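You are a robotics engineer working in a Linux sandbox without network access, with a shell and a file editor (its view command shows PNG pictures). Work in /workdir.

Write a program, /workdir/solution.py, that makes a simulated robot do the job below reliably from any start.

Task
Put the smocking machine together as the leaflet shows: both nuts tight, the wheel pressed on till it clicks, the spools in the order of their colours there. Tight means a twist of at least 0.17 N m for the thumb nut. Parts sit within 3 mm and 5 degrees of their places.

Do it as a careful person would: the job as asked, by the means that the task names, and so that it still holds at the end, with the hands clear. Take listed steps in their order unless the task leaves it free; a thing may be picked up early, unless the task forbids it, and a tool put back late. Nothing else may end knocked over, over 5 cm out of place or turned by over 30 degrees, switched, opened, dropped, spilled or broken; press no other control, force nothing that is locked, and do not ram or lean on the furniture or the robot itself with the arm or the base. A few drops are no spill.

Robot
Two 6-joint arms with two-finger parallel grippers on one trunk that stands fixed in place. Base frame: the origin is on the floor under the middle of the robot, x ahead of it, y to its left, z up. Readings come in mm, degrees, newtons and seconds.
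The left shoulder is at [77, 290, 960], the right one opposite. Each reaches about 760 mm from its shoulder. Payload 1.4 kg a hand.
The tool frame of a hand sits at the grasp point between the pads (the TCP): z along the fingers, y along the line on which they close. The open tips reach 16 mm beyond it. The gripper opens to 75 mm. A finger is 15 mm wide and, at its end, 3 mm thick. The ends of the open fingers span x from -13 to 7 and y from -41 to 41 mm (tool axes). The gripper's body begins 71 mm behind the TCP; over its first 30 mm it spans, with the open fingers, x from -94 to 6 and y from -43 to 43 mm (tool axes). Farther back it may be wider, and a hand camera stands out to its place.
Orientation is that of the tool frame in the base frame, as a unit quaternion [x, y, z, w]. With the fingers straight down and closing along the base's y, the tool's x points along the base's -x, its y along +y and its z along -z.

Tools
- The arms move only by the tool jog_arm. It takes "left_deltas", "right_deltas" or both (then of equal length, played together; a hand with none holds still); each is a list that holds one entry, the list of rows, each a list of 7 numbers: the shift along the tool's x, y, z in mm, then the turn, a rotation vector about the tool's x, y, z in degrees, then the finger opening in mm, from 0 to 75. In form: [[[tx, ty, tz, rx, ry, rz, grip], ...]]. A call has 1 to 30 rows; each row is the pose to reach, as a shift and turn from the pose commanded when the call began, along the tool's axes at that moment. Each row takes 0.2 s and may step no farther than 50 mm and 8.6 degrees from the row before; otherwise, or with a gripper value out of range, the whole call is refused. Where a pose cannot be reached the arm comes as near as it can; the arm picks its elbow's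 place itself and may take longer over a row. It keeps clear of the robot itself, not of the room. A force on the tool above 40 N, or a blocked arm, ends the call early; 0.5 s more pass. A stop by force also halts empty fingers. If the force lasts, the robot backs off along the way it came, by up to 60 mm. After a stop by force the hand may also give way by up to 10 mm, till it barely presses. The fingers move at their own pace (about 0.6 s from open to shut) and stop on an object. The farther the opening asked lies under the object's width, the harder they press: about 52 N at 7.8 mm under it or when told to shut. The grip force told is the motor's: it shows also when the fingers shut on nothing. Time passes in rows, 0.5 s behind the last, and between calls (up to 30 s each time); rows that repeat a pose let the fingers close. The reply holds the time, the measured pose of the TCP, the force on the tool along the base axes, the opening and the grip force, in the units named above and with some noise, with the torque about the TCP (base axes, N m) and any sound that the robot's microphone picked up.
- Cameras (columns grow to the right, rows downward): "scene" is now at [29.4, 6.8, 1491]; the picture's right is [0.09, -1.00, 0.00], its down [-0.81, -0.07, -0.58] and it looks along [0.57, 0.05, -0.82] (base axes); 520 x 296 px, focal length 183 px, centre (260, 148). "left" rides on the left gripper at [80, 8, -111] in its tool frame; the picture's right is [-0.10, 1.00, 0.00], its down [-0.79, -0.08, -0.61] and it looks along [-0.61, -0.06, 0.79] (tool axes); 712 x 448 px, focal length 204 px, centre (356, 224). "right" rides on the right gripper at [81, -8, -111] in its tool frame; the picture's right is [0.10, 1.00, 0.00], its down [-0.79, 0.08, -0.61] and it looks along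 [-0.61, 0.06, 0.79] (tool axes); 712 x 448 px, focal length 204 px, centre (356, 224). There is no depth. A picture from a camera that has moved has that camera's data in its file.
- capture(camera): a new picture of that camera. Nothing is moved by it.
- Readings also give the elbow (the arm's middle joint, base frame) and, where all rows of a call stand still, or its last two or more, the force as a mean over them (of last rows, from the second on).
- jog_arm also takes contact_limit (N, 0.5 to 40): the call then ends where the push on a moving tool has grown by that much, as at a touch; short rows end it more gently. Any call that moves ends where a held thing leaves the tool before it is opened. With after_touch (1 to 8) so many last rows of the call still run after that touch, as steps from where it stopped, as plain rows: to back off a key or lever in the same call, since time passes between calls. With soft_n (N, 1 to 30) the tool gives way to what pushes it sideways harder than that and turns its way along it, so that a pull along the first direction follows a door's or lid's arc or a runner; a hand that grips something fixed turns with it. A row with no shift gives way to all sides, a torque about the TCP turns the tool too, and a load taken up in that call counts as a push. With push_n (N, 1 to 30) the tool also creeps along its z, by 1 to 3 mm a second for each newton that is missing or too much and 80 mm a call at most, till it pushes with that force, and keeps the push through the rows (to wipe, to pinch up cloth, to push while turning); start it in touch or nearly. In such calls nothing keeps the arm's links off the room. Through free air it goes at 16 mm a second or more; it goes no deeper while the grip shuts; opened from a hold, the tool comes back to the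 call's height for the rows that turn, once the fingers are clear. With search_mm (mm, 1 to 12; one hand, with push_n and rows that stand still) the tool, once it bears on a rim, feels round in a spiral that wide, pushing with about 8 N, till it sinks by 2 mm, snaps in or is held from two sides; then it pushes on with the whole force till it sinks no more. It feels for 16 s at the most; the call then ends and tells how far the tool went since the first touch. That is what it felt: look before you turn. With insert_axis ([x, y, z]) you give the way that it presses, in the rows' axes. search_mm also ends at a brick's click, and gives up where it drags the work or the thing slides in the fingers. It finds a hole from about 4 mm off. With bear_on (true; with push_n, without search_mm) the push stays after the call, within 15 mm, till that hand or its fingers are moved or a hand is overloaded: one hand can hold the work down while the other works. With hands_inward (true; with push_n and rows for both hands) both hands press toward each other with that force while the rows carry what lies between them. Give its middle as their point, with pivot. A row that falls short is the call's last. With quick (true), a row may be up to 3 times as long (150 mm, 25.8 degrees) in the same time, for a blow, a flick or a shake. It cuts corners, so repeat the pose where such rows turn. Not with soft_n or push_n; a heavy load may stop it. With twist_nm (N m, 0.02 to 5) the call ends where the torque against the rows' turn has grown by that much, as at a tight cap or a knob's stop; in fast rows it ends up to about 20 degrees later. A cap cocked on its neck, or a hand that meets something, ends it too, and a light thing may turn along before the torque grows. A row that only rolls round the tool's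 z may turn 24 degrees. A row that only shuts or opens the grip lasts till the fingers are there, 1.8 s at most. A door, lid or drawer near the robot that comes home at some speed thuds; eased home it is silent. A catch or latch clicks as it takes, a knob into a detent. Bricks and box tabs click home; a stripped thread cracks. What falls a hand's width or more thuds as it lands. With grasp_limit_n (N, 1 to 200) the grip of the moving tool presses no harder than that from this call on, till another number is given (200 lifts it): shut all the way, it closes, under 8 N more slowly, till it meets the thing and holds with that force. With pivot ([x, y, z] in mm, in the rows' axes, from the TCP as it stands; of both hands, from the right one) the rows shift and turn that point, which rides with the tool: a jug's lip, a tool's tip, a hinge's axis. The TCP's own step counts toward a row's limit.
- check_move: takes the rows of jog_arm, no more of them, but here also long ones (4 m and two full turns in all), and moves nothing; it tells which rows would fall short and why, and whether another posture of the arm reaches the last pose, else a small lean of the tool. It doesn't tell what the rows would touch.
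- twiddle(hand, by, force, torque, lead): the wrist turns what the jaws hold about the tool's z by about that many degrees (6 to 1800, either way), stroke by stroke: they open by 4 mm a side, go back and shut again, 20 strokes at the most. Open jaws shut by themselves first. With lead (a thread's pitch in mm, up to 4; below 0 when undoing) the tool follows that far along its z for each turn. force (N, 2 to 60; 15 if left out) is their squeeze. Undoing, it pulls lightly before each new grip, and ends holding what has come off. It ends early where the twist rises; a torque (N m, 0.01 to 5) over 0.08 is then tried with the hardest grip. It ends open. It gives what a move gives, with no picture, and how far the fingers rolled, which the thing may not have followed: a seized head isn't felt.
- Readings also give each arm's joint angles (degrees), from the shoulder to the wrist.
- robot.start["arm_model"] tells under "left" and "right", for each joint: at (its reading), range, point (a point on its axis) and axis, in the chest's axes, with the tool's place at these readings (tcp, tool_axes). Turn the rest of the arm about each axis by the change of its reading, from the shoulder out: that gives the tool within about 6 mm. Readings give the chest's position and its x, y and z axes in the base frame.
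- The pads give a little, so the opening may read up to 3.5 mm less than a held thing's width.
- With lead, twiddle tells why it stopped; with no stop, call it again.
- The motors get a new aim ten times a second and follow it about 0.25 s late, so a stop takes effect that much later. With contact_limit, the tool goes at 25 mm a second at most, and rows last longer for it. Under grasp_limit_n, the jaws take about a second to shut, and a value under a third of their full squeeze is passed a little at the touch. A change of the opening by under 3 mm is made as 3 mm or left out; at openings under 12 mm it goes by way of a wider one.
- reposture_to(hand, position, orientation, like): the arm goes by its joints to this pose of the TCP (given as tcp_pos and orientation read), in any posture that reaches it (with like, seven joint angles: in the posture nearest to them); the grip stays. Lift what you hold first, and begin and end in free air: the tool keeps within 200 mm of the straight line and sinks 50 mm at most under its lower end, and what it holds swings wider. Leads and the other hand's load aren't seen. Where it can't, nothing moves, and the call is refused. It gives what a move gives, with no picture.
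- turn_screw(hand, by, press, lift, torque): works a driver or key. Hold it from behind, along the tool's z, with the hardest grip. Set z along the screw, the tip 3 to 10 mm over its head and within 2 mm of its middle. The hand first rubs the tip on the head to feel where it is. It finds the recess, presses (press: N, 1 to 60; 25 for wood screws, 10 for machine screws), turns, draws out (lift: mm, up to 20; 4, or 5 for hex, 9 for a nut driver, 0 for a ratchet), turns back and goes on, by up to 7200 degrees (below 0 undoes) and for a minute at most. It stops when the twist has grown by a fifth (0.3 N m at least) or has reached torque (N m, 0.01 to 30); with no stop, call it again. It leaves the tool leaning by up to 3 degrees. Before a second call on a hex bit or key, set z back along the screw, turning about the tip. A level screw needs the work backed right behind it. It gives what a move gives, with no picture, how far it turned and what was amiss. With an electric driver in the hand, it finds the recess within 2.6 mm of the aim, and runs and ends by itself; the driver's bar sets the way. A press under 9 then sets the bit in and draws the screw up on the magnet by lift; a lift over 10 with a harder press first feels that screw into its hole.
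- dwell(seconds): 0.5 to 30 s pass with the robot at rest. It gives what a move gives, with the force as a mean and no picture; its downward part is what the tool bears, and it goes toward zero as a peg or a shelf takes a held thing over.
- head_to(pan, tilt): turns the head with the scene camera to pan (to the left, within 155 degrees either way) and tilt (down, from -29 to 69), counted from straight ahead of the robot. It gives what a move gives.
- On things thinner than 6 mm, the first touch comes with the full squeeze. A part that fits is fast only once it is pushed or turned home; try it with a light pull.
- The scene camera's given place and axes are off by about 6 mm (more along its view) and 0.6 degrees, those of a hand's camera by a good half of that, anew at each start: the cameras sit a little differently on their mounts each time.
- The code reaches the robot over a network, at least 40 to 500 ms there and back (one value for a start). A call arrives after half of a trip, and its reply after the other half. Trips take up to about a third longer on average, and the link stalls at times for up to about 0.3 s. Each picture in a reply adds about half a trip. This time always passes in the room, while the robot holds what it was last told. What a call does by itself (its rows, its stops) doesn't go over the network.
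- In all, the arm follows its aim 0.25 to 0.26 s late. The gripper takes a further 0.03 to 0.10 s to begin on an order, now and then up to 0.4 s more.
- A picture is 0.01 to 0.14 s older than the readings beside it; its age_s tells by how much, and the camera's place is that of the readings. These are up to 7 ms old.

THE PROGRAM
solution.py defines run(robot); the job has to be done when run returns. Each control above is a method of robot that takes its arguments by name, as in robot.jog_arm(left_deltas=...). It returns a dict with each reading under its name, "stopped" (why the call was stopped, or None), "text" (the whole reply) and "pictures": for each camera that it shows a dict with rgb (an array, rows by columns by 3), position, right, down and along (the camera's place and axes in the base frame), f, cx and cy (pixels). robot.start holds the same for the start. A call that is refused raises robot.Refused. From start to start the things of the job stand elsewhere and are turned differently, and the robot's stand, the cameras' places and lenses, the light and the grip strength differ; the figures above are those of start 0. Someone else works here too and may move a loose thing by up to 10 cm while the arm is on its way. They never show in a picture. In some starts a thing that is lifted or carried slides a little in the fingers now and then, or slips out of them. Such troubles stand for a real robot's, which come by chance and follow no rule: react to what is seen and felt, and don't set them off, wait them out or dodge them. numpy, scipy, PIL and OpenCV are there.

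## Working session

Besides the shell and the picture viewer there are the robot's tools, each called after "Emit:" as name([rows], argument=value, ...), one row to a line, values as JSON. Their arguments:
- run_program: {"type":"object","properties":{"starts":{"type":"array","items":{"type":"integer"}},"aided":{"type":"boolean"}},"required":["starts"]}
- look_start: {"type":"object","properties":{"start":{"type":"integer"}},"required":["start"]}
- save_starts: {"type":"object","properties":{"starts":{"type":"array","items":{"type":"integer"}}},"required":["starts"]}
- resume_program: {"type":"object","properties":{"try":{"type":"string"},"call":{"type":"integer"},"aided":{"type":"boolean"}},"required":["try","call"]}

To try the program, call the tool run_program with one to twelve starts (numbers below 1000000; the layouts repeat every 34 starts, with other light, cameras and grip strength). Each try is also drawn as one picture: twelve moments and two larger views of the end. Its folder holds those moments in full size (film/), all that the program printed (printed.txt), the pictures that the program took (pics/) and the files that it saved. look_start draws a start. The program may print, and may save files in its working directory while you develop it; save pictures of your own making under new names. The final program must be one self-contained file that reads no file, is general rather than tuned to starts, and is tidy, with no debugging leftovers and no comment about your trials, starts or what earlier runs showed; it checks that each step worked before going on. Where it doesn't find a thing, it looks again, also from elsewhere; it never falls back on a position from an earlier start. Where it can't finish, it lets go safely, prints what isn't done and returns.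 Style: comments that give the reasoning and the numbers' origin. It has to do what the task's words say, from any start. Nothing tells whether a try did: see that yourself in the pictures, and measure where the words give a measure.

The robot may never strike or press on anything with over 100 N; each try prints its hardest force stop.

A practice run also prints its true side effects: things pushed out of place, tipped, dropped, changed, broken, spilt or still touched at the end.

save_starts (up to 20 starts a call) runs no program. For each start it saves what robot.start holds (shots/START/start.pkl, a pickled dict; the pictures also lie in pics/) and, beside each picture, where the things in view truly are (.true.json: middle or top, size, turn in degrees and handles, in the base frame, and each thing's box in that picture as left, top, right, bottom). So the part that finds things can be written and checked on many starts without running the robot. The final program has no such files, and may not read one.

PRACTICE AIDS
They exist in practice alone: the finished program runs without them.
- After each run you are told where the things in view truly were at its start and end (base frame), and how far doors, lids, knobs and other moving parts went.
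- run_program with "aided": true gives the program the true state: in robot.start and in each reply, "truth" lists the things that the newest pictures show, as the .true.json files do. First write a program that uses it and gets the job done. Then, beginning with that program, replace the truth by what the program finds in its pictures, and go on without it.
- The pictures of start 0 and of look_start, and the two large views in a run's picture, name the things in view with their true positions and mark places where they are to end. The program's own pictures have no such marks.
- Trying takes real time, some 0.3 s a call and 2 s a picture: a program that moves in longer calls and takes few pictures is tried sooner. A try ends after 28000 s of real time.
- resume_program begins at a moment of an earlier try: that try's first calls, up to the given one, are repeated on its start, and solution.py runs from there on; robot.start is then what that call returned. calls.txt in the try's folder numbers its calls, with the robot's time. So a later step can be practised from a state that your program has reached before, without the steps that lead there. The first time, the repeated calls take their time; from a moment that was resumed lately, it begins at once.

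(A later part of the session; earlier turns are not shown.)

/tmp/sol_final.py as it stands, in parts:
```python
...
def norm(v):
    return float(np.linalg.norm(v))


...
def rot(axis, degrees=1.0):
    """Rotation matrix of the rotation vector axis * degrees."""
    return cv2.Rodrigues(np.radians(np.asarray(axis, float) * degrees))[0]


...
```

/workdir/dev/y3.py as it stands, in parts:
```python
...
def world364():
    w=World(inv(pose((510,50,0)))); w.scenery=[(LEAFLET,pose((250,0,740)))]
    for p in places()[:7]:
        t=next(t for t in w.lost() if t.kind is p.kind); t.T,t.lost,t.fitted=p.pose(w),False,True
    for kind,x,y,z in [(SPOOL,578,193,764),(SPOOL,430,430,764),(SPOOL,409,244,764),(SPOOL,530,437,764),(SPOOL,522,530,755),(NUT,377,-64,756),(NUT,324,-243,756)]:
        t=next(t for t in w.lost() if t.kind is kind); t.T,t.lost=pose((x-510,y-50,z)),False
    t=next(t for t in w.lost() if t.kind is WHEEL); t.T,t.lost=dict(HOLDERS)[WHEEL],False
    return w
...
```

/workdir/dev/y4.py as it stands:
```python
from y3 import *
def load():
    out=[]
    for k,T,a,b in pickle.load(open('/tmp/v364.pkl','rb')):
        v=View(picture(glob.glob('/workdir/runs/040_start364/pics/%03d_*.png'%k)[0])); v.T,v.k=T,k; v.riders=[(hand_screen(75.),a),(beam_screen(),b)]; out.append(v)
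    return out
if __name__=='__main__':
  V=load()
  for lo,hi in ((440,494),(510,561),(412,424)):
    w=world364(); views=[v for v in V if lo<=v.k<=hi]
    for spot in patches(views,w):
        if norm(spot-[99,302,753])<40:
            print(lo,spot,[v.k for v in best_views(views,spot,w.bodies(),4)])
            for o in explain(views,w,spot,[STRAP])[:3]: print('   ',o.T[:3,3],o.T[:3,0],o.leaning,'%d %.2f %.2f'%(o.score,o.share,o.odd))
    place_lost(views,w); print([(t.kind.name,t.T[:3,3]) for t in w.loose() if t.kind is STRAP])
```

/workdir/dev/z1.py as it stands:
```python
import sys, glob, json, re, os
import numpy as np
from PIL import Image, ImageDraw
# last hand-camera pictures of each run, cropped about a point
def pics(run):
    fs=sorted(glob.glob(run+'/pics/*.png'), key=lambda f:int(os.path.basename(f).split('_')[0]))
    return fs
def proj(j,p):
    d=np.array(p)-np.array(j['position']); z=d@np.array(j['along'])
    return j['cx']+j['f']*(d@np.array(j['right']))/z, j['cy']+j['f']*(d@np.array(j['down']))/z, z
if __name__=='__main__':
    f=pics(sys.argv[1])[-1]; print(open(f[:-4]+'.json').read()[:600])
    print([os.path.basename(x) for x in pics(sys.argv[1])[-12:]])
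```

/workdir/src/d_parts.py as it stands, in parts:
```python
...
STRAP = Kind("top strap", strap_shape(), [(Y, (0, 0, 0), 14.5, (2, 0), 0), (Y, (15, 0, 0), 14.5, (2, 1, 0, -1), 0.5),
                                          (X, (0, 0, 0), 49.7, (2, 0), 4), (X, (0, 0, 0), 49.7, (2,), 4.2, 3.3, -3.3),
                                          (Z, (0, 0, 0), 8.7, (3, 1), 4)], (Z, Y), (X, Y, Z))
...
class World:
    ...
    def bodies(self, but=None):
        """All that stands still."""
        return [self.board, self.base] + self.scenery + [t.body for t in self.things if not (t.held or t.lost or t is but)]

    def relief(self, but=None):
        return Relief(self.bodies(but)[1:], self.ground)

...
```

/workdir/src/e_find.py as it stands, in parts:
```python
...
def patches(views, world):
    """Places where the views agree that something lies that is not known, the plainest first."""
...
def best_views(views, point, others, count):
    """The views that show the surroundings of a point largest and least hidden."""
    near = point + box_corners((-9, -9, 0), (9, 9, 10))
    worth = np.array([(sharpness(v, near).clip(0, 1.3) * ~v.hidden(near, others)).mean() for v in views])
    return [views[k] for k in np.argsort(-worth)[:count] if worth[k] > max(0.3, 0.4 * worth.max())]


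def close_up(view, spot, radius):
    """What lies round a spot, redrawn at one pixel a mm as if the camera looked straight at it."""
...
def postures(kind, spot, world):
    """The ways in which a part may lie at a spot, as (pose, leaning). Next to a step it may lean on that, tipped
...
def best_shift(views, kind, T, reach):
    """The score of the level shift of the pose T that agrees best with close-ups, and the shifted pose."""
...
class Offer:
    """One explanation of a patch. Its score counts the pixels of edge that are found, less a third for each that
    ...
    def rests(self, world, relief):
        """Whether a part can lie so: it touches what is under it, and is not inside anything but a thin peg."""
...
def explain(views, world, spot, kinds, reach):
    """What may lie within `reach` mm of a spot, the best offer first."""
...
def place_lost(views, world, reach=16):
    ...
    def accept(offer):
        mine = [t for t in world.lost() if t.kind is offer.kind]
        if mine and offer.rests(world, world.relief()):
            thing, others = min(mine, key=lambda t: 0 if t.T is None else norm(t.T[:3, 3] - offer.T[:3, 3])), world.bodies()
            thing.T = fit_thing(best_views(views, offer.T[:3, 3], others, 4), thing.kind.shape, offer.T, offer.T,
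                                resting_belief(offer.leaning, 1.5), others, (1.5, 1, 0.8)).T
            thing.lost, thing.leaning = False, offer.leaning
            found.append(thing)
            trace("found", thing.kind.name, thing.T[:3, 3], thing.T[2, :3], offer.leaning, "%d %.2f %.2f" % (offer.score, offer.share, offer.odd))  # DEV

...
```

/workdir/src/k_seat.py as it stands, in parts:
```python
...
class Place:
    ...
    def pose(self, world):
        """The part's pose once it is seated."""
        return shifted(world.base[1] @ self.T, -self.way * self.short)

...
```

```bash
cd /workdir; export OMP_NUM_THREADS=1; cat > dev/y6.py <<'E'
from y4 import *
import e_find
V=load()
for lo,hi in ((440,494),(510,561),(412,424)):
    w=world364(); views=[v for v in V if lo<=v.k<=hi]
    for spot in list(patches(views,w))+[np.array([99,302,753.])]:
        if norm(spot-[99,302,753])<40:
            near=best_views(views,spot,w.bodies(),4)
            print(lo,spot,[v.k for v in near])
            for o in explain(views,w,spot,[STRAP],26)[:2]: print('   ',o.T[:3,3],o.T[:3,0],o.leaning,'%d %.2f %.2f'%(o.score,o.share,o.odd))
            cu=[close_up(v,spot,62) for v in near]
            T=pose((99.1,302.2,753.45),rot(Z,89)); o=Offer(cu,STRAP,T,False,w.bodies()); print('    truth',o.T[:3,3],'%d %.2f %.2f'%(o.score,o.share,o.odd),o.rests(w,w.relief()))
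            g=sorted([(*best_shift(cu[:3],STRAP,T,26),l) for T,l in postures(STRAP,spot,w)],key=lambda g:-g[0])
            for s,T,l in [x for x in g if not x[2]][:5]: print('      guess %.0f'%s,T[:3,3],T[:3,0],T[2,:3],'of best %.0f'%g[0][0])
E
cd dev; timeout 500 python y6.py
```

```text
440 [100.  322.  753.1] [491, 489, 464, 440]
    [ 99.3 302.5 762. ] [ 0.2  1.  -0.2] True 12 0.44 -0.15
    [104.7 301.9 756.4] [ 0.  1. -0.] False 7 0.41 -0.16
    truth [ 99.  302.3 753.3] 34 0.62 -0.13 True
      guess 73 [106.  300.  756.3] [0. 1. 0.] [0. 1. 0.] of best 100
      guess 55 [ 94.  304.  768.1] [0. 1. 0.] [0. 1. 0.] of best 100
      guess 45 [100.  302.  753.5] [0.1 1.  0. ] [0. 0. 1.] of best 100
      guess 44 [106.  302.  756.3] [-0.2  1.   0. ] [0. 1. 0.] of best 100
      guess 39 [100.  302.  753.5] [-0.1  1.   0. ] [0. 0. 1.] of best 100
440 [ 99. 302. 753.] [491, 489, 440, 464]
    [102.2 301.1 755.4] [ 0.2  1.  -0.1] True 31 0.54 0.00
    [106.9 301.1 756.7] [ 0.1  1.  -0.1] True 12 0.43 -0.17
    truth [ 99.  302.3 753.3] 34 0.62 -0.12 True
      guess 44 [ 95.  304.  768.1] [0. 1. 0.] [0. 1. 0.] of best 70
      guess 37 [107.  302.  756.3] [0. 1. 0.] [0. 1. 0.] of best 70
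      guess 32 [ 99.  302.  753.5] [0.1 1.  0. ] [0. 0. 1.] of best 70
      guess 23 [101.  302.  753.5] [-0.1  1.   0. ] [0. 0. 1.] of best 70
      guess 20 [107.  302.  756.3] [-0.2  1.   0. ] [0. 1. 0.] of best 70
510 [102.  320.  753.1] [560, 558, 533, 510]
    [106.9 300.9 756.6] [ 0.1  1.  -0.1] True 12 0.43 -0.18
    [ 99.9 302.3 761.6] [ 0.2  0.9 -0.2] True 12 0.43 -0.15
    truth [ 99.  302.3 753.4] 35 0.63 -0.13 True
      guess 73 [106.  302.  756.3] [0. 1. 0.] [0. 1. 0.] of best 97
      guess 59 [ 94.  304.  768.1] [0. 1. 0.] [0. 1. 0.] of best 97
      guess 46 [100.  302.  753.5] [0.1 1.  0. ] [0. 0. 1.] of best 97
      guess 40 [100.  302.  753.5] [-0.1  1.   0. ] [0. 0. 1.] of best 97
      guess 40 [104.  302.  756.3] [-0.2  1.   0. ] [0. 1. 0.] of best 97
510 [ 99. 302. 753.] [560, 558, 510, 533]
    [106.5 301.  757. ] [ 0.1  1.  -0.1] True 13 0.43 -0.18
    [109.  300.5 754.5] [ 0.1  1.  -0.1] True 4 0.39 -0.21
    truth [ 98.9 302.3 753.4] 36 0.63 -0.12 True
      guess 48 [ 95.  304.  768.1] [0. 1. 0.] [0. 1. 0.] of best 74
      guess 37 [107.  302.  756.3] [0. 1. 0.] [0. 1. 0.] of best 74
      guess 28 [ 99.  302.  753.5] [0.1 1.  0. ] [0. 0. 1.] of best 74
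      guess 23 [101.  302.  753.5] [-0.1  1.   0. ] [0. 0. 1.] of best 74
      guess 20 [ 95.  304.  768.1] [-0.2  1.   0. ] [0. 1. 0.] of best 74
412 [ 92.  324.  753.1] [421, 419, 417, 415]
    [103.8 301.5 756.7] [ 0.1  1.  -0.1] True 22 0.49 -0.04
    [105.3 301.6 756.4] [ 0.  1. -0.] False 22 0.47 -0.05
    truth [ 99.  302.2 753.4] 39 0.64 -0.02 True
      guess 72 [ 66.  316.  756.3] [1. 0. 0.] [0. 1. 0.] of best 72
      guess 58 [106.  302.  756.3] [0. 1. 0.] [0. 1. 0.] of best 72
      guess 39 [ 96.  302.  768.1] [0. 1. 0.] [0. 1. 0.] of best 72
      guess 35 [ 86.  320.  756.3] [1.  0.2 0. ] [0. 1. 0.] of best 72
      guess 32 [106.  302.  756.3] [-0.2  1.   0. ] [0. 1. 0.] of best 72
412 [102.  284.  753.1] [421, 423, 419, 415]
    [113.5 300.1 755.6] [ 0.1  1.  -0.1] True 9 0.46 -0.44
    [105.6 301.2 756.4] [ 0.1  1.  -0. ] False -3 0.37 -0.28
    truth [ 99.1 302.1 753.3] 31 0.60 -0.16 True
      guess 40 [106.  302.  756.3] [0. 1. 0.] [0. 1. 0.] of best 72
      guess 35 [ 96.  304.  768.1] [0. 1. 0.] [0. 1. 0.] of best 72
      guess 28 [100.  302.  753.5] [0.1 1.  0. ] [0. 0. 1.] of best 72
      guess 18 [108.  302.  753.5] [-0.1  1.   0. ] [0. 0. 1.] of best 72
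      guess 17 [ 98.  304.  765.2] [-0.1  1.   0. ] [0. 0. 1.] of best 72
412 [ 99. 302. 753.] [421, 419, 423, 415]
    [108.7 301.7 756.4] [-0.  1.  0.] True 0 0.40 -0.31
    [111.3 331.2 758.3] [-0.2  1.   0.2] True -2 0.39 -0.48
    truth [ 99.1 302.1 753.3] 31 0.60 -0.17 True
      guess 37 [ 99.  302.  753.5] [0.1 1.  0. ] [0. 0. 1.] of best 71
      guess 32 [105.  302.  756.3] [0. 1. 0.] [0. 1. 0.] of best 71
      guess 26 [ 95.  304.  768.1] [0. 1. 0.] [0. 1. 0.] of best 71
      guess 18 [107.  302.  753.5] [-0.1  1.   0. ] [0. 0. 1.] of best 71
      guess 12 [ 97.  304.  765.2] [-0.1  1.   0. ] [0. 0. 1.] of best 71
```

```bash
cd /workdir; ls; cmp solution.py old/solution_040.py && echo same; diff -r src old/src13 | head -200
```

```text
__pycache__
build.py
dev
explib.py
kin.py
old
pics
runs
shots
solution.py
src
start0
tab.py
v.py
same
diff -r src/d_parts.py old/src13/d_parts.py
249d248
<         self.vain_searches = 0
diff -r src/e_find.py old/src13/e_find.py
126c126
< def best_shift(views, kind, T, reach):
---
> def best_shift(views, kind, T, reach=16):
168,169c168,169
< def explain(views, world, spot, kinds, reach):
<     """What may lie within `reach` mm of a spot, the best offer first."""
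---
> def explain(views, world, spot, kinds):
>     """What may lie at a spot, the best offer first."""
171c171
<     radius = int(max(np.linalg.norm(kind.corners, axis=1).max() for kind in kinds)) + reach + 10
---
>     radius = int(max(np.linalg.norm(kind.corners, axis=1).max() for kind in kinds)) + 26
176c176
<     guesses = [(*best_shift(views[:3], kind, T, reach), kind, leaning) for kind in kinds for T, leaning in postures(kind, spot, world)]
---
>     guesses = [(*best_shift(views[:3], kind, T), kind, leaning) for kind in kinds for T, leaning in postures(kind, spot, world)]
233c233
< def place_lost(views, world, reach=16):
---
> def place_lost(views, world):
255c255
<             for offer in explain(views, world, spot, kinds, reach)[:1] if kinds and not taken(spot) else []:
---
>             for offer in explain(views, world, spot, kinds)[:1] if kinds and not taken(spot) else []:
diff -r src/j_carry.py old/src13/j_carry.py
139,153d138
< def pivoted(arm, view):
<     """Whether the view shows that a push on one end has turned the held part between the pads by over 11 degrees; if
<     so, that is noted. A strap still finds its way at 8 degrees, the tilt that the stud's play in its hole allows."""
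<     shape, tool, others = arm.thing.kind.shape, view.T @ inv(arm.mount), arm.world.bodies()
<     prior = tool @ arm.gripped
<     fit = fit_thing([view], shape, prior, prior, slack(tool, prior, 0.3, 0.4, 0.4), others, (1.5, 1, 0.8))
<     starts = [turned(prior, apply(tool, TIP_MIDDLE), rot(tool[:3, 1], turn)) for turn in range(-24, 25, 8)]
<     best = max((fit_thing([view], shape, T, T, slack(tool, T, 0.8, 1.5, 4), others) for T in starts), key=lambda f: f.share)
<     trace("  pivot %.2f %d %.2f %d %.1f" % (fit.share, fit.found, best.share, best.found, norm(gap(best.T, prior)[3:])))  # DEV
<     if best.share < max(fit.share + 0.12, 0.55) or best.found < fit.found + 15 or norm(gap(best.T, prior)[3:]) < 11:
<         return False
<     arm.gripped = arm.grasp = inv(tool) @ best.T
<     return True
< 
< 
diff -r src/k_seat.py old/src13/k_seat.py
66d65
<         self.spoilt = False  # whether the part has to be taken anew
112,113c111,112
<         on it, and may leave it tipped; so blocks and straps, which have a millimetre to spare, are aimed with more care.
<         After two failures, even a faint sign that the part has slid in the fingers is believed."""
---
>         on it, and may leave it tipped; so a block, which has a millimetre to spare, is aimed with more care. After two
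>         failures, even a faint sign that the part has slid in the fingers is believed."""
118c117
<             arm.settle(tool, 1.5 if place.kind in (BLOCK, STRAP) or not place.stir else 2.8, apply(arm.grasp, self.foot))
---
>             arm.settle(tool, 1.5 if place.kind is BLOCK or not place.stir else 2.8, apply(arm.grasp, self.foot))
141,143d139
<             self.spoilt = place.kind is STRAP and pivoted(arm, self.view)
<             if self.spoilt:  # pushed on, it would wedge between the stud and the dowel and tip the cheek over
<                 raise Trouble("the strap has turned in the fingers")
diff -r src/n_search.py old/src13/n_search.py
66,67c66
<     """Looks for the lost parts: round where they were, then all over the board, then beyond it. From some sides bare
<     metal looks just like the mat, so after each search in vain the views are taken from other places."""
---
>     """Looks for the lost parts: round where they were, then all over the board, then beyond it."""
69d67
<     offset = 40 * min(world.vain_searches, 1) * rot(Z, 137 * world.vain_searches)[:2, 0]  # 137 degrees never repeat
72c70
<             views += survey(arms, [mine + offset for mine in spots])
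---
>             views += survey(arms, spots)
77,78d74
<     place_lost(views, world, reach=26)  # of a strap, only one end may stand out, 25 mm from its middle
<     world.vain_searches += bool(world.lost())
diff -r src/o_job.py old/src13/o_job.py
121c121
<                 if arm.width < 3 or seating.spoilt or place.kind is WHEEL and clicked(*self.arms):
---
>                 if arm.width < 3 or place.kind is WHEEL and clicked(*self.arms):
```

```bash
cd /workdir; cat src/n_search.py; cat src/e_find.py
```

```text
from m_wheel import *
# ----------------------------------------------------------------------------
# Looking about
# ----------------------------------------------------------------------------

GAZE = rot(Y, -15) @ Z  # in the tool frame: the camera's line that passes well in front of the open fingertips
# Spots to look at, for the left and the right hand: round the board, on the machine, and along the table's far parts.
SURVEY = ([(-150, 60), (20, 60), (20, 250), (20, 440), (-150, 440), (-150, 250)], [(-150, -130), (-150, -330), (30, -330), (20, -130)])
MACHINE = ([(-10, 70), (-60, 30)], [(-60, -30), (-10, -90)])
OUTSKIRTS = ([(-70, 150), (-200, 160), (-190, 540), (-60, 350), (90, 540), (150, 330), (140, 110)],
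             [(-70, -40), (-200, -30), (-70, -240), (-180, -490), (50, -490), (150, -300), (140, -90)])


def viewpoint(arm, spot, relief, height=VIEW_HEIGHT, tilts=(-15, -5, 5, 15, 30)):
    """The cost and the joint angles of the easiest posture at that height from which the camera faces the spot."""
    best = np.inf, None
    for azimuth, tilt in itertools.product(range(-90, 91, 15), tilts):
        R = pointing(0 * Z, azimuth, tilt)[:3, :3]
        ray, offset = R @ GAZE, R @ arm.mount[:3, 3]
        tool = pose(spot + ray * (height + offset[2] - spot[2]) / ray[2] - offset, R)
        q = arm.joints(tool)
        cost = ((tilt - tilts[1]) / 20) ** 2 + (q[5] / 50) ** 2 + (max(25 - spare(q), 0) / 10) ** 2 + arm.blindness(tool, apply(inv(tool), spot))
        if spare(q) > 3 and cost < best[0] and HAND_CLOUD.clearance(relief, tool, FULL_OPENING, wider=12) > 4:
            best = cost, q
    return best


def use(arm, arms):
    """Gets the other arm out of this one's way."""
    for other in arms:
        if other is not arm:
            other.park()
    return arm


def visit(arm, arms, spots, **options):
    """Views of those spots that the arm can face."""
    views, relief = [], arm.world.relief()
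    for spot in spots:
        q = viewpoint(arm, spot, relief, **options)[1]
        try:
            if q is not None:
                use(arm, arms).travel(q, FULL_OPENING)
                views.append(arm.look())
        except Trouble as trouble:
            print("a view is left out:", trouble)
    return [view for view in views if view.located]


def nearer(arms, spot, **options):
    relief = arms[0].world.relief()
    return min(arms, key=lambda arm: viewpoint(arm, spot, relief, **options)[0] + norm(apply(arm.site, shoulder(arm.side)) - spot) / 100)


def look_round(arms, spot):
    """Three views of what lies within some 150 mm of a spot."""
    spot = np.r_[spot[:2], MAT]
    return visit(nearer(arms, spot), arms, spot + circle(0 * Z, Z, 65, 3)[0])


def survey(arms, spots):
    return [view for arm, mine in zip(arms, spots) for view in visit(arm, arms, [np.r_[spot, MAT] for spot in mine])]


def search(arms, views=()):
    """Looks for the lost parts: round where they were, then all over the board, then beyond it. From some sides bare
    metal looks just like the mat, so after each search in vain the views are taken from other places."""
    world, views = arms[0].world, list(views)
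    offset = 40 * min(world.vain_searches, 1) * rot(Z, 137 * world.vain_searches)[:2, 0]  # 137 degrees never repeat
    for spots in (None, SURVEY, OUTSKIRTS):
        if spots and world.lost():
            views += survey(arms, [mine + offset for mine in spots])
        for thing in [] if spots else world.lost():
            views += [] if thing.T is None else look_round(arms, thing.T[:3, 3])
        check_loose(views, world)
        place_lost(views, world)
    place_lost(views, world, reach=26)  # of a strap, only one end may stand out, 25 mm from its middle
    world.vain_searches += bool(world.lost())
    return views


def calibrate(arm):
    """Finds the camera's mount and, from a first view of the board, the arm's errors."""
    for x, y, azimuth in ((-110, 170, -25), (-80, 120, -40), (-130, 240, 0)):
        arm.travel(arm.joints(pointing((x, y * arm.side, 880), azimuth * arm.side, 5)).clip(*JOINT_RANGE.T))
        if arm.find_mount() and arm.look().located:
            return
    raise Trouble("the %s hand's camera does not make out its fingers and the board" % arm.name)


def find_world(robot):
    """The board and the leaflet, from the scene camera."""
    for pan, tilt in ((0, 52), (-15, 46), (15, 46), (0, 62), (0, 38)):
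        robot.head_to(pan=pan, tilt=tilt)
        view = View(robot.capture(camera="scene")["pictures"]["scene"])
        board = find_board(view)
        if board is not None:
            world = World(inv(board))
            view.T = locate_camera(view, world.bodies(), world.site @ view.told, belief(15, 1.0)).T
            leaflet = find_leaflet(view)
            if leaflet is not None:
                world.scenery = [(LEAFLET, leaflet)]
                return world
    raise Trouble("the board and the leaflet are not in sight")


def read_leaflet(arms, views):
    """The spools' colours as the leaflet has them, from a close view of its drawing."""
    world = arms[0].world
    for height, aside in ((900, 0), (925, 0), (900, 40), (900, -40), (880, 0)):
        T = world.scenery[0][1]
        spot, options = apply(T, on_leaflet([DRAWN_THREADS[2] + (aside, 0)]))[0], dict(height=height, tilts=(30, 40, 50))
        for view in visit(nearer(arms, spot, **options), arms, [spot], **options):
            others = world.machine() + [thing.body for thing in world.loose()]
            T = fit_thing(views + [view], LEAFLET, T, T, belief((10, 10, 2), (0.5, 0.5, 3)), others, (6, 4, 3, 2, 1.4, 1, 0.8)).T
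            world.scenery = [(LEAFLET, T)]
            colours = drawn_colours(view, T)
            if colours is not None:
                return colours
    raise Trouble("the leaflet's drawing can't be read")
from e_view import *
# ----------------------------------------------------------------------------
# Finding parts: patches that stand out from the surface under them, then the kind and pose that explain their edges
# ----------------------------------------------------------------------------

TABLE_TOP = np.array([[-228.0, -590.0], [300.0, 650.0]])  # where parts are looked for: the free part of the table


def paint(labels, view, corners, value):
    """Fills the outline of a convex body into a picture of labels."""
    local = apply(inv(view.T), corners)
    front, behind = local[local[:, 2] >= 5], local[local[:, 2] < 5]
    if len(front):  # what lies behind the camera is cut off
        cuts = [a + (b - a) * (a[2] - 5) / (a[2] - b[2]) for a in front for b in behind]
        local = np.vstack([front] + cuts)
        uv = view.centre + view.f * local[:, :2] / local[:, 2:]
        cv2.fillConvexPoly(labels, cv2.convexHull(np.round(uv).astype(np.int32)), value)


def surfaces(view, world):
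    """For each pixel the number of the bare surface that it should show (1 table, 2 mat, ...), else 0."""
    labels = np.zeros(view.size[::-1], np.uint8)
    paint(labels, view, box_corners((*TABLE_TOP[0] + 2, TABLE), (*TABLE_TOP[1], TABLE)), 1)
    floors = world.floors()
    for number, (solid, T) in enumerate(floors, 2):
        lo, hi = solid.corners.min(0), solid.corners.max(0)
        inset = 5.5 if number == 2 else 1.0  # the mat has a wooden rim
        paint(labels, view, apply(T, solid.corners), 0)
        paint(labels, view, apply(T, box_corners((*lo[:2] + inset, hi[2]), (*hi[:2] - inset, hi[2]))), number)
    for shape, T in world.bodies() + [(s, view.T @ T) for s, T in view.riders]:
        for solid in shape.solids:
            if not any(solid is floor for floor, _ in floors):
                paint(labels, view, apply(T, solid.corners), 0)
    kernel = np.ones((5, 5), np.uint8)
    return np.where(cv2.erode(labels, kernel) == cv2.dilate(labels, kernel), labels, 0)


def oddness(view, world):
    """For each pixel whether it differs from the surface round it: from -1 (no) to 1 (yes), 0 where there is no telling."""
    labels = surfaces(view, world)
    tone, odd = view.tone * np.float32([1, 2, 2]), np.zeros(labels.shape, np.float32)
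    for number in np.unique(labels[labels > 0]):
        mine = labels == number
        usual = np.median(tone[mine], axis=0)
        for limit in (0.3, 0.15):  # wood grain and soft shadows stay under 0.15
            weight = (mine * (0.01 + (np.linalg.norm(tone - usual, axis=2) < limit))).astype(np.float32)
            usual = cv2.blur(tone * weight[..., None], (61, 61)) / (cv2.blur(weight, (61, 61))[..., None] + 1e-6)
        odd[mine] = np.clip((np.linalg.norm(tone - usual, axis=2)[mine] - 0.18) / 0.1, -1, 1)
    return odd


def sharpness(view, points):
    """Pixels per mm at these points; 0 outside the picture."""
    uv, depth = view.project(points)
    return view.inside(uv, 6) * (depth > 20) * view.f / np.linalg.norm(points - view.T[:3, 3], axis=-1)


def patches(views, world):
    """Places where the views agree that something lies that is not known, the plainest first."""
    x, y = np.meshgrid(*[np.arange(lo, hi, 2.0) for lo, hi in TABLE_TOP.T], indexing="ij")
    grid = np.stack([x, y, x], -1)
    grid[..., 2] = world.level(grid) + 4
    bare = world.relief().height(grid, 0) < grid[..., 2]
    total, weights = 0, 0
    for view in views:
        view.odd = oddness(view, world)
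        uv = view.project(grid)[0]
        weight = bare * sharpness(view, grid).clip(0, 1.5) ** 3
        total = total + weight * sample(np.maximum(view.odd, 0), uv)
        weights = weights + weight * sample(np.abs(view.odd), uv)
    mean = cv2.GaussianBlur(total, (0, 0), 2.5) / (cv2.GaussianBlur(weights, (0, 0), 2.5) + 0.05)
    mean *= cv2.GaussianBlur(np.float32(bare), (0, 0), 2.5)
    patches.map = mean  # DEV
    peaks = (mean == cv2.dilate(mean, np.ones((5, 5)))) & (mean > 0.4)
    _, _, stats, middles = cv2.connectedComponentsWithStats(np.uint8(mean > 0.5))
    for column, row in middles[1:][stats[1:, cv2.CC_STAT_AREA] > 150]:  # a long part's peak may be far from its middle
        peaks[int(row), int(column)] = True
    return grid[peaks][distinct(mean[peaks], grid[peaks], 11, 30)] if peaks.any() else []


def best_views(views, point, others, count):
    """The views that show the surroundings of a point largest and least hidden."""
    near = point + box_corners((-9, -9, 0), (9, 9, 10))
    worth = np.array([(sharpness(v, near).clip(0, 1.3) * ~v.hidden(near, others)).mean() for v in views])
    return [views[k] for k in np.argsort(-worth)[:count] if worth[k] > max(0.3, 0.4 * worth.max())]


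def close_up(view, spot, radius):
    """What lies round a spot, redrawn at one pixel a mm as if the camera looked straight at it."""
    eye = view.T[:3, 3]
    R = swing(view.T[:3, 2], spot - eye) @ view.T[:3, :3]
    u, v = np.meshgrid(*[np.arange(-radius, radius) + 0.5] * 2)
    uv = view.project(spot + u[..., None] * R[:, 0] + v[..., None] * R[:, 1])[0]
    rgb = cv2.GaussianBlur(view.rgb, (0, 0), 0.35 * view.f / view.project(spot)[1])
    near = View(dict(rgb=sample(rgb, uv), position=eye, right=R[:, 0], down=R[:, 1], along=R[:, 2], f=norm(spot - eye), cx=radius, cy=radius))
    near.riders = [(shape, inv(near.T) @ view.T @ T) for shape, T in view.riders]
    near.odd = sample(view.odd, uv) * view.inside(uv)
    return near


def postures(kind, spot, world):
    """The ways in which a part may lie at a spot, as (pose, leaning). Next to a step it may lean on that, tipped
    over one of its own edges."""
    ways = circle(0 * Z, Z, 1.0, 24)[0]
    levels = world.level(spot + ways * 24)
    uphill, found = unit((levels - levels.mean()) @ ways), []
    for rest in kind.rests:
        period = 0 if kind.round and abs(rest[2, 2]) > 0.9 else 180 if len(kind.flips) > 1 else 360
        reach = np.linalg.norm((kind.corners @ rest.T)[:, :2], axis=1).max()
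        for yaw in np.linspace(0, period, int(np.radians(period) * reach / 4.5) + 1, endpoint=False):
            R = rot(Z, yaw)
            found += [(kind.resting(R @ rest, *spot[:2], level), False) for level in np.unique(levels)]
            for side, lean in itertools.product((R @ X, -R @ X, R @ Y, -R @ Y) if period else [uphill], (14, 30, 44)):
                if side @ uphill > 0.3:
                    found.append((kind.resting(rot(np.cross(side, Z), lean) @ R @ rest, *spot[:2], levels.min()), True))
    return found


def silhouette(view, shape, T):
    mask = np.zeros(view.size[::-1], np.uint8)
    for solid in shape.solids:
        paint(mask, view, apply(T, solid.corners), 1)
    return mask


def best_shift(views, kind, T, reach):
    """The score of the level shift of the pose T that agrees best with close-ups, and the shifted pose."""
    shifts = np.zeros(((reach + 1) ** 2, 3))
    shifts[:, :2], score = np.mgrid[-reach:reach + 1:2, -reach:reach + 1:2].reshape(2, -1).T, 0
    for view in views:
        points, tangents, weights = view.edges([(kind.shape, T)])
        uv, normal = view.normals(points, tangents)
        k = np.round(np.arctan2(normal[:, 1], normal[:, 0]) * DIRECTIONS / np.pi).astype(int) % DIRECTIONS
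        moves = view.project(T[:3, 3] + shifts)[0] - view.project(T[:3, 3])[0]
        at = np.round(uv + moves[:, None]).clip(0, view.size - 1).astype(int)
        score = score + (view.edge_maps(1.4)[k, at[..., 1], at[..., 0]] - 0.07) @ weights
        covered = cv2.matchTemplate(np.pad(view.odd, reach), np.float32(silhouette(view, kind.shape, T)), cv2.TM_CCORR)
        score = score + 0.02 * sample(covered, moves[None] + reach)[0]
    return score.max(), shifted(T, shifts[score.argmax()])


def resting_belief(leaning, doubt):
    """What is known of a part's pose before it is looked at: lying flat fixes its height and tilt."""
    return belief((doubt, doubt, 1.5 if leaning else 0.15), (6, 6, 2 * doubt) if leaning else (0.4, 0.4, 2 * doubt))


class Offer:
    """One explanation of a patch. Its score counts the pixels of edge that are found, less a third for each that
    should be, and a twentieth for each pixel of its area that stands out."""

    def __init__(self, views, kind, T, leaning, others):
        fit = fit_thing(views, kind.shape, T, T, resting_belief(leaning, 4), others, (3, 2, 1.3, 0.9))
        masks = [silhouette(view, kind.shape, fit.T) > 0 for view in views]
        covered = sum(view.odd[mask].sum() for view, mask in zip(views, masks))
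        self.kind, self.T, self.leaning, self.share = kind, fit.T, leaning, fit.share
        self.odd = covered / max(sum(mask.sum() for mask in masks), 1)
        self.score = (fit.found - fit.visible / 3 + covered / 20) / len(views) * (0.9 if leaning else 1)

    def rests(self, world, relief):
        """Whether a part can lie so: it touches what is under it, and is not inside anything but a thin peg."""
        cloud = apply(self.T, self.kind.cloud)
        above = cloud[:, 2] - relief.height(cloud, 0)
        if self.leaning:
            return (above < -2).mean() < 0.04 and (cloud[:, 2] - relief.height(cloud, 2))[cloud[:, 2] > cloud[:, 2].min() + 4].min() < 3
        return (above < -2).mean() < 0.08 and np.abs(world.level(self.T[:3, 3] + box_corners((-3, -3, 0), (3, 3, 0))) - cloud[:, 2].min()).min() < 1.5


def explain(views, world, spot, kinds, reach):
    """What may lie within `reach` mm of a spot, the best offer first."""
    others, relief = world.bodies(), world.relief()
    radius = int(max(np.linalg.norm(kind.corners, axis=1).max() for kind in kinds)) + reach + 10
    views = [close_up(view, spot, radius) for view in best_views(views, spot, others, 4)]
    if not views:
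        return []
    others = [(shape, T) for shape, T in others if any(norm(apply(T, s.middle) - spot) < s.radius + 120 for s in shape.solids)]
    guesses = [(*best_shift(views[:3], kind, T, reach), kind, leaning) for kind in kinds for T, leaning in postures(kind, spot, world)]
    guesses.sort(key=lambda guess: -guess[0])
    offers = [Offer(views, kind, T, leaning, others) for kind, leaning in itertools.product(kinds, (False, True))
              for score, T, *_ in [g for g in guesses if g[2] is kind and g[3] == leaning][:5] if score > max(0, 0.55 * guesses[0][0])]
    return sorted((offer for offer in offers if offer.rests(world, relief)), key=lambda offer: -offer.score)


def shade(view, points):
    """The logarithm of the red, green and blue at these points; the 8 keeps the grain of dark areas down."""
    return np.log(sample(view.rgb, view.project(points)[0][None])[0] + 8.0)


def thread_colour(views, world, spool):
    """The colour of a spool's thread. It is taken against the grey mat, since each camera has its own cast."""
    round_it = circle(0 * Z, Z, 1.0, 36)[0]
    normals = np.tile(round_it, (5, 1)) @ spool.T[:3, :3].T
    points = apply(spool.T, np.vstack([round_it * 11.2 + Z * z for z in (-8, -4, 0, 4, 8)]))
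    colours = []
    for view in views:
        facing = (normals * unit(view.T[:3, 3] - points)).sum(1) * sharpness(view, points) > 0.25
        seen = points[facing & ~view.hidden(points, world.bodies())]
        mat = view.rgb[surfaces(view, world) == 2] if len(seen) else []
        if len(mat) > 1000:
            colours.append(shade(view, seen) - np.log(np.median(mat, axis=0) + 8))
    return np.median(np.vstack(colours), axis=0) if colours else None


def check_loose(views, world):
    """Marks the loose parts as lost that the views should show well and don't. Returns them."""
    gone = []
    for thing in world.loose():
        others = world.bodies(but=thing)
        near = [view for view in best_views(views, thing.T[:3, 3], others, 3) if sharpness(view, thing.T[:3, 3]) > 0.6]
        if near:
            fit = fit_thing(near, thing.kind.shape, thing.T, thing.T, resting_belief(thing.leaning, 1.5), others, (2, 1.3, 0.9))
            if fit.visible > 70 and fit.share < 0.5: trace("  weak", thing.kind.name, thing.T[:3, 3], "%.2f %d" % (fit.share, fit.visible))  # DEV
            if fit.visible > 70 and fit.share < 0.3:
                gone.append(thing)
    for thing in gone:
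        thing.lost = True
    return gone


def check_holders(views, world):
    """Looks for lost parts in the board's rack, cradle and stand."""
    for kind, T in HOLDERS:
        thing = next((t for t in world.lost() if t.kind is kind), None)
        if thing and all(norm(t.T[:3, 3] - T[:3, 3]) > 15 for t in world.loose()):
            others = world.bodies()
            starts = [T @ pose(Z * slid) for slid in ((0, -6, 6, -12, 12) if kind in ROLLERS else (0,))]
            near = best_views(views, T[:3, 3], others, 4)
            fit = best_fit([fit_thing(near, kind.shape, start, start, belief((1, 1.5, 0.3), 0.5), others) for start in starts])
            trace("holder", kind.name, "%.2f %d" % (fit.share, fit.found), gap(fit.T, T))  # DEV
            if fit.share > 0.5 and fit.found > 100:
                thing.T, thing.lost, thing.leaning = fit.T, False, False


def place_lost(views, world, reach=16):
    """Gives the lost parts their places, as far as the views show them. A part that is found hides its own patch
    and edges from the search for the next. Where the patch stands out well, fewer edges will do."""
    def accept(offer):
        mine = [t for t in world.lost() if t.kind is offer.kind]
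        if mine and offer.rests(world, world.relief()):
            thing, others = min(mine, key=lambda t: 0 if t.T is None else norm(t.T[:3, 3] - offer.T[:3, 3])), world.bodies()
            thing.T = fit_thing(best_views(views, offer.T[:3, 3], others, 4), thing.kind.shape, offer.T, offer.T,
                                resting_belief(offer.leaning, 1.5), others, (1.5, 1, 0.8)).T
            thing.lost, thing.leaning = False, offer.leaning
            found.append(thing)
            trace("found", thing.kind.name, thing.T[:3, 3], thing.T[2, :3], offer.leaning, "%d %.2f %.2f" % (offer.score, offer.share, offer.odd))  # DEV

    def taken(spot):
        return any(np.linalg.norm((apply(t.T, t.kind.cloud) - spot)[:, :2], axis=1).min() < 5 for t in found)

    check_holders(views, world)
    found, one_spool = [], sum(t.kind is SPOOL for t in world.lost()) == 1
    for least_score in (70, 45):  # a part's outline scores 55 or more, shadows and the board's corners under 45
        doubtful = []
        for spot in patches(views, world) if world.lost() else []:
            kinds = [kind for kind in PARTS if any(t.kind is kind for t in world.lost())]
            for offer in explain(views, world, spot, kinds, reach)[:1] if kinds and not taken(spot) else []:
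                if offer.score > 70 and offer.share > 0.6 and offer.odd > 0.5:
                    accept(offer)
                elif offer.score > least_score and offer.share + 0.18 * max(offer.odd, 0) > 0.5 and offer.odd > -0.1:
                    doubtful.append(offer)
        for offer in sorted(doubtful, key=lambda offer: -offer.score):
            accept(offer)
    for thing in found:
        if thing.kind is SPOOL:
            colour = thread_colour(views, world, thing)
            thing.colour = thing.colour if one_spool and colour is None else colour
```

```bash
cd /workdir; cat dev/z2.py; ls runs | tail -15; d=$(ls -d runs/040* | head -1); ls $d; for d in runs/040*; do echo $d; tail -n 4 $d/printed.txt; done
```

```text
import sys, glob, json, os
import numpy as np
from PIL import Image, ImageDraw
sys.path.insert(0,'dev')
from z1 import pics, proj
org={352:(510,-50),353:(460,-50),354:(510,-50),355:(510,-50),356:(410,0),357:(410,50),358:(460,-100),359:(460,-150),360:(560,0),361:(560,-150),362:(460,0),363:(560,0)}
tiles=[]
for s,(bx,by) in org.items():
    f=pics(f'runs/039_start{s}')[-1]; j=json.load(open(f[:-4]+'.json'))
    u,v,z=proj(j,(bx-10,by-10,795)); r=135*j['f']/z
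    im=Image.open(f).convert('RGB').crop((int(u-r),int(v-.7*r),int(u+r),int(v+.7*r))).resize((400,280),Image.LANCZOS).rotate(180)
    ImageDraw.Draw(im).text((4,4),f'{s} {os.path.basename(f)}',fill=(255,255,0)); tiles.append(im)
W=Image.new('RGB',(1600,840))
for i,t in enumerate(tiles): W.paste(t,(i%4*400,i//4*280))
W.save('/tmp/ends.png')
039_start361
039_start362
039_start363
040_start364
040_start365
040_start366
040_start367
040_start368
040_start369
040_start370
040_start371
040_start372
040_start373
040_start374
040_start375
calls.txt
film
film.png
pics
printed.txt
solution.py
runs/040_start364
left top strap: the part for the left top strap is missing
left top strap: the part for the left top strap is missing
giving up: the part for the left top strap is missing
not done: left top strap, right thumb nut, left thumb nut, hand wheel, spool 1 from the left, spool 2 from the left, spool 3 from the left, spool 4 from the left, spool 5 from the left
runs/040_start365
fitted: spool 3 from the left
fitted: spool 4 from the left
fitted: spool 5 from the left
the machine is put together
runs/040_start366
fitted: spool 3 from the left
fitted: spool 4 from the left
fitted: spool 5 from the left
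the machine is put together
runs/040_start367
fitted: spool 3 from the left
fitted: spool 4 from the left
fitted: spool 5 from the left
the machine is put together
runs/040_start368
fitted: spool 3 from the left
fitted: spool 4 from the left
fitted: spool 5 from the left
the machine is put together
runs/040_start369
fitted: spool 3 from the left
fitted: spool 4 from the left
fitted: spool 5 from the left
the machine is put together
runs/040_start370
fitted: spool 3 from the left
fitted: spool 4 from the left
fitted: spool 5 from the left
the machine is put together
runs/040_start371
fitted: spool 3 from the left
fitted: spool 4 from the left
fitted: spool 5 from the left
the machine is put together
runs/040_start372
fitted: spool 3 from the left
fitted: spool 4 from the left
fitted: spool 5 from the left
the machine is put together
runs/040_start373
fitted: spool 3 from the left
fitted: spool 4 from the left
fitted: spool 5 from the left
the machine is put together
runs/040_start374
right top strap: the top strap does not go in
right top strap: the top strap does not go in
giving up: the top strap does not go in
not done: right top strap, left top strap, right thumb nut, left thumb nut, hand wheel, spool 1 from the left, spool 2 from the left, spool 3 from the left, spool 4 from the left, spool 5 from the left
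runs/040_start375
fitted: spool 3 from the left
fitted: spool 4 from the left
fitted: spool 5 from the left
the machine is put together
```

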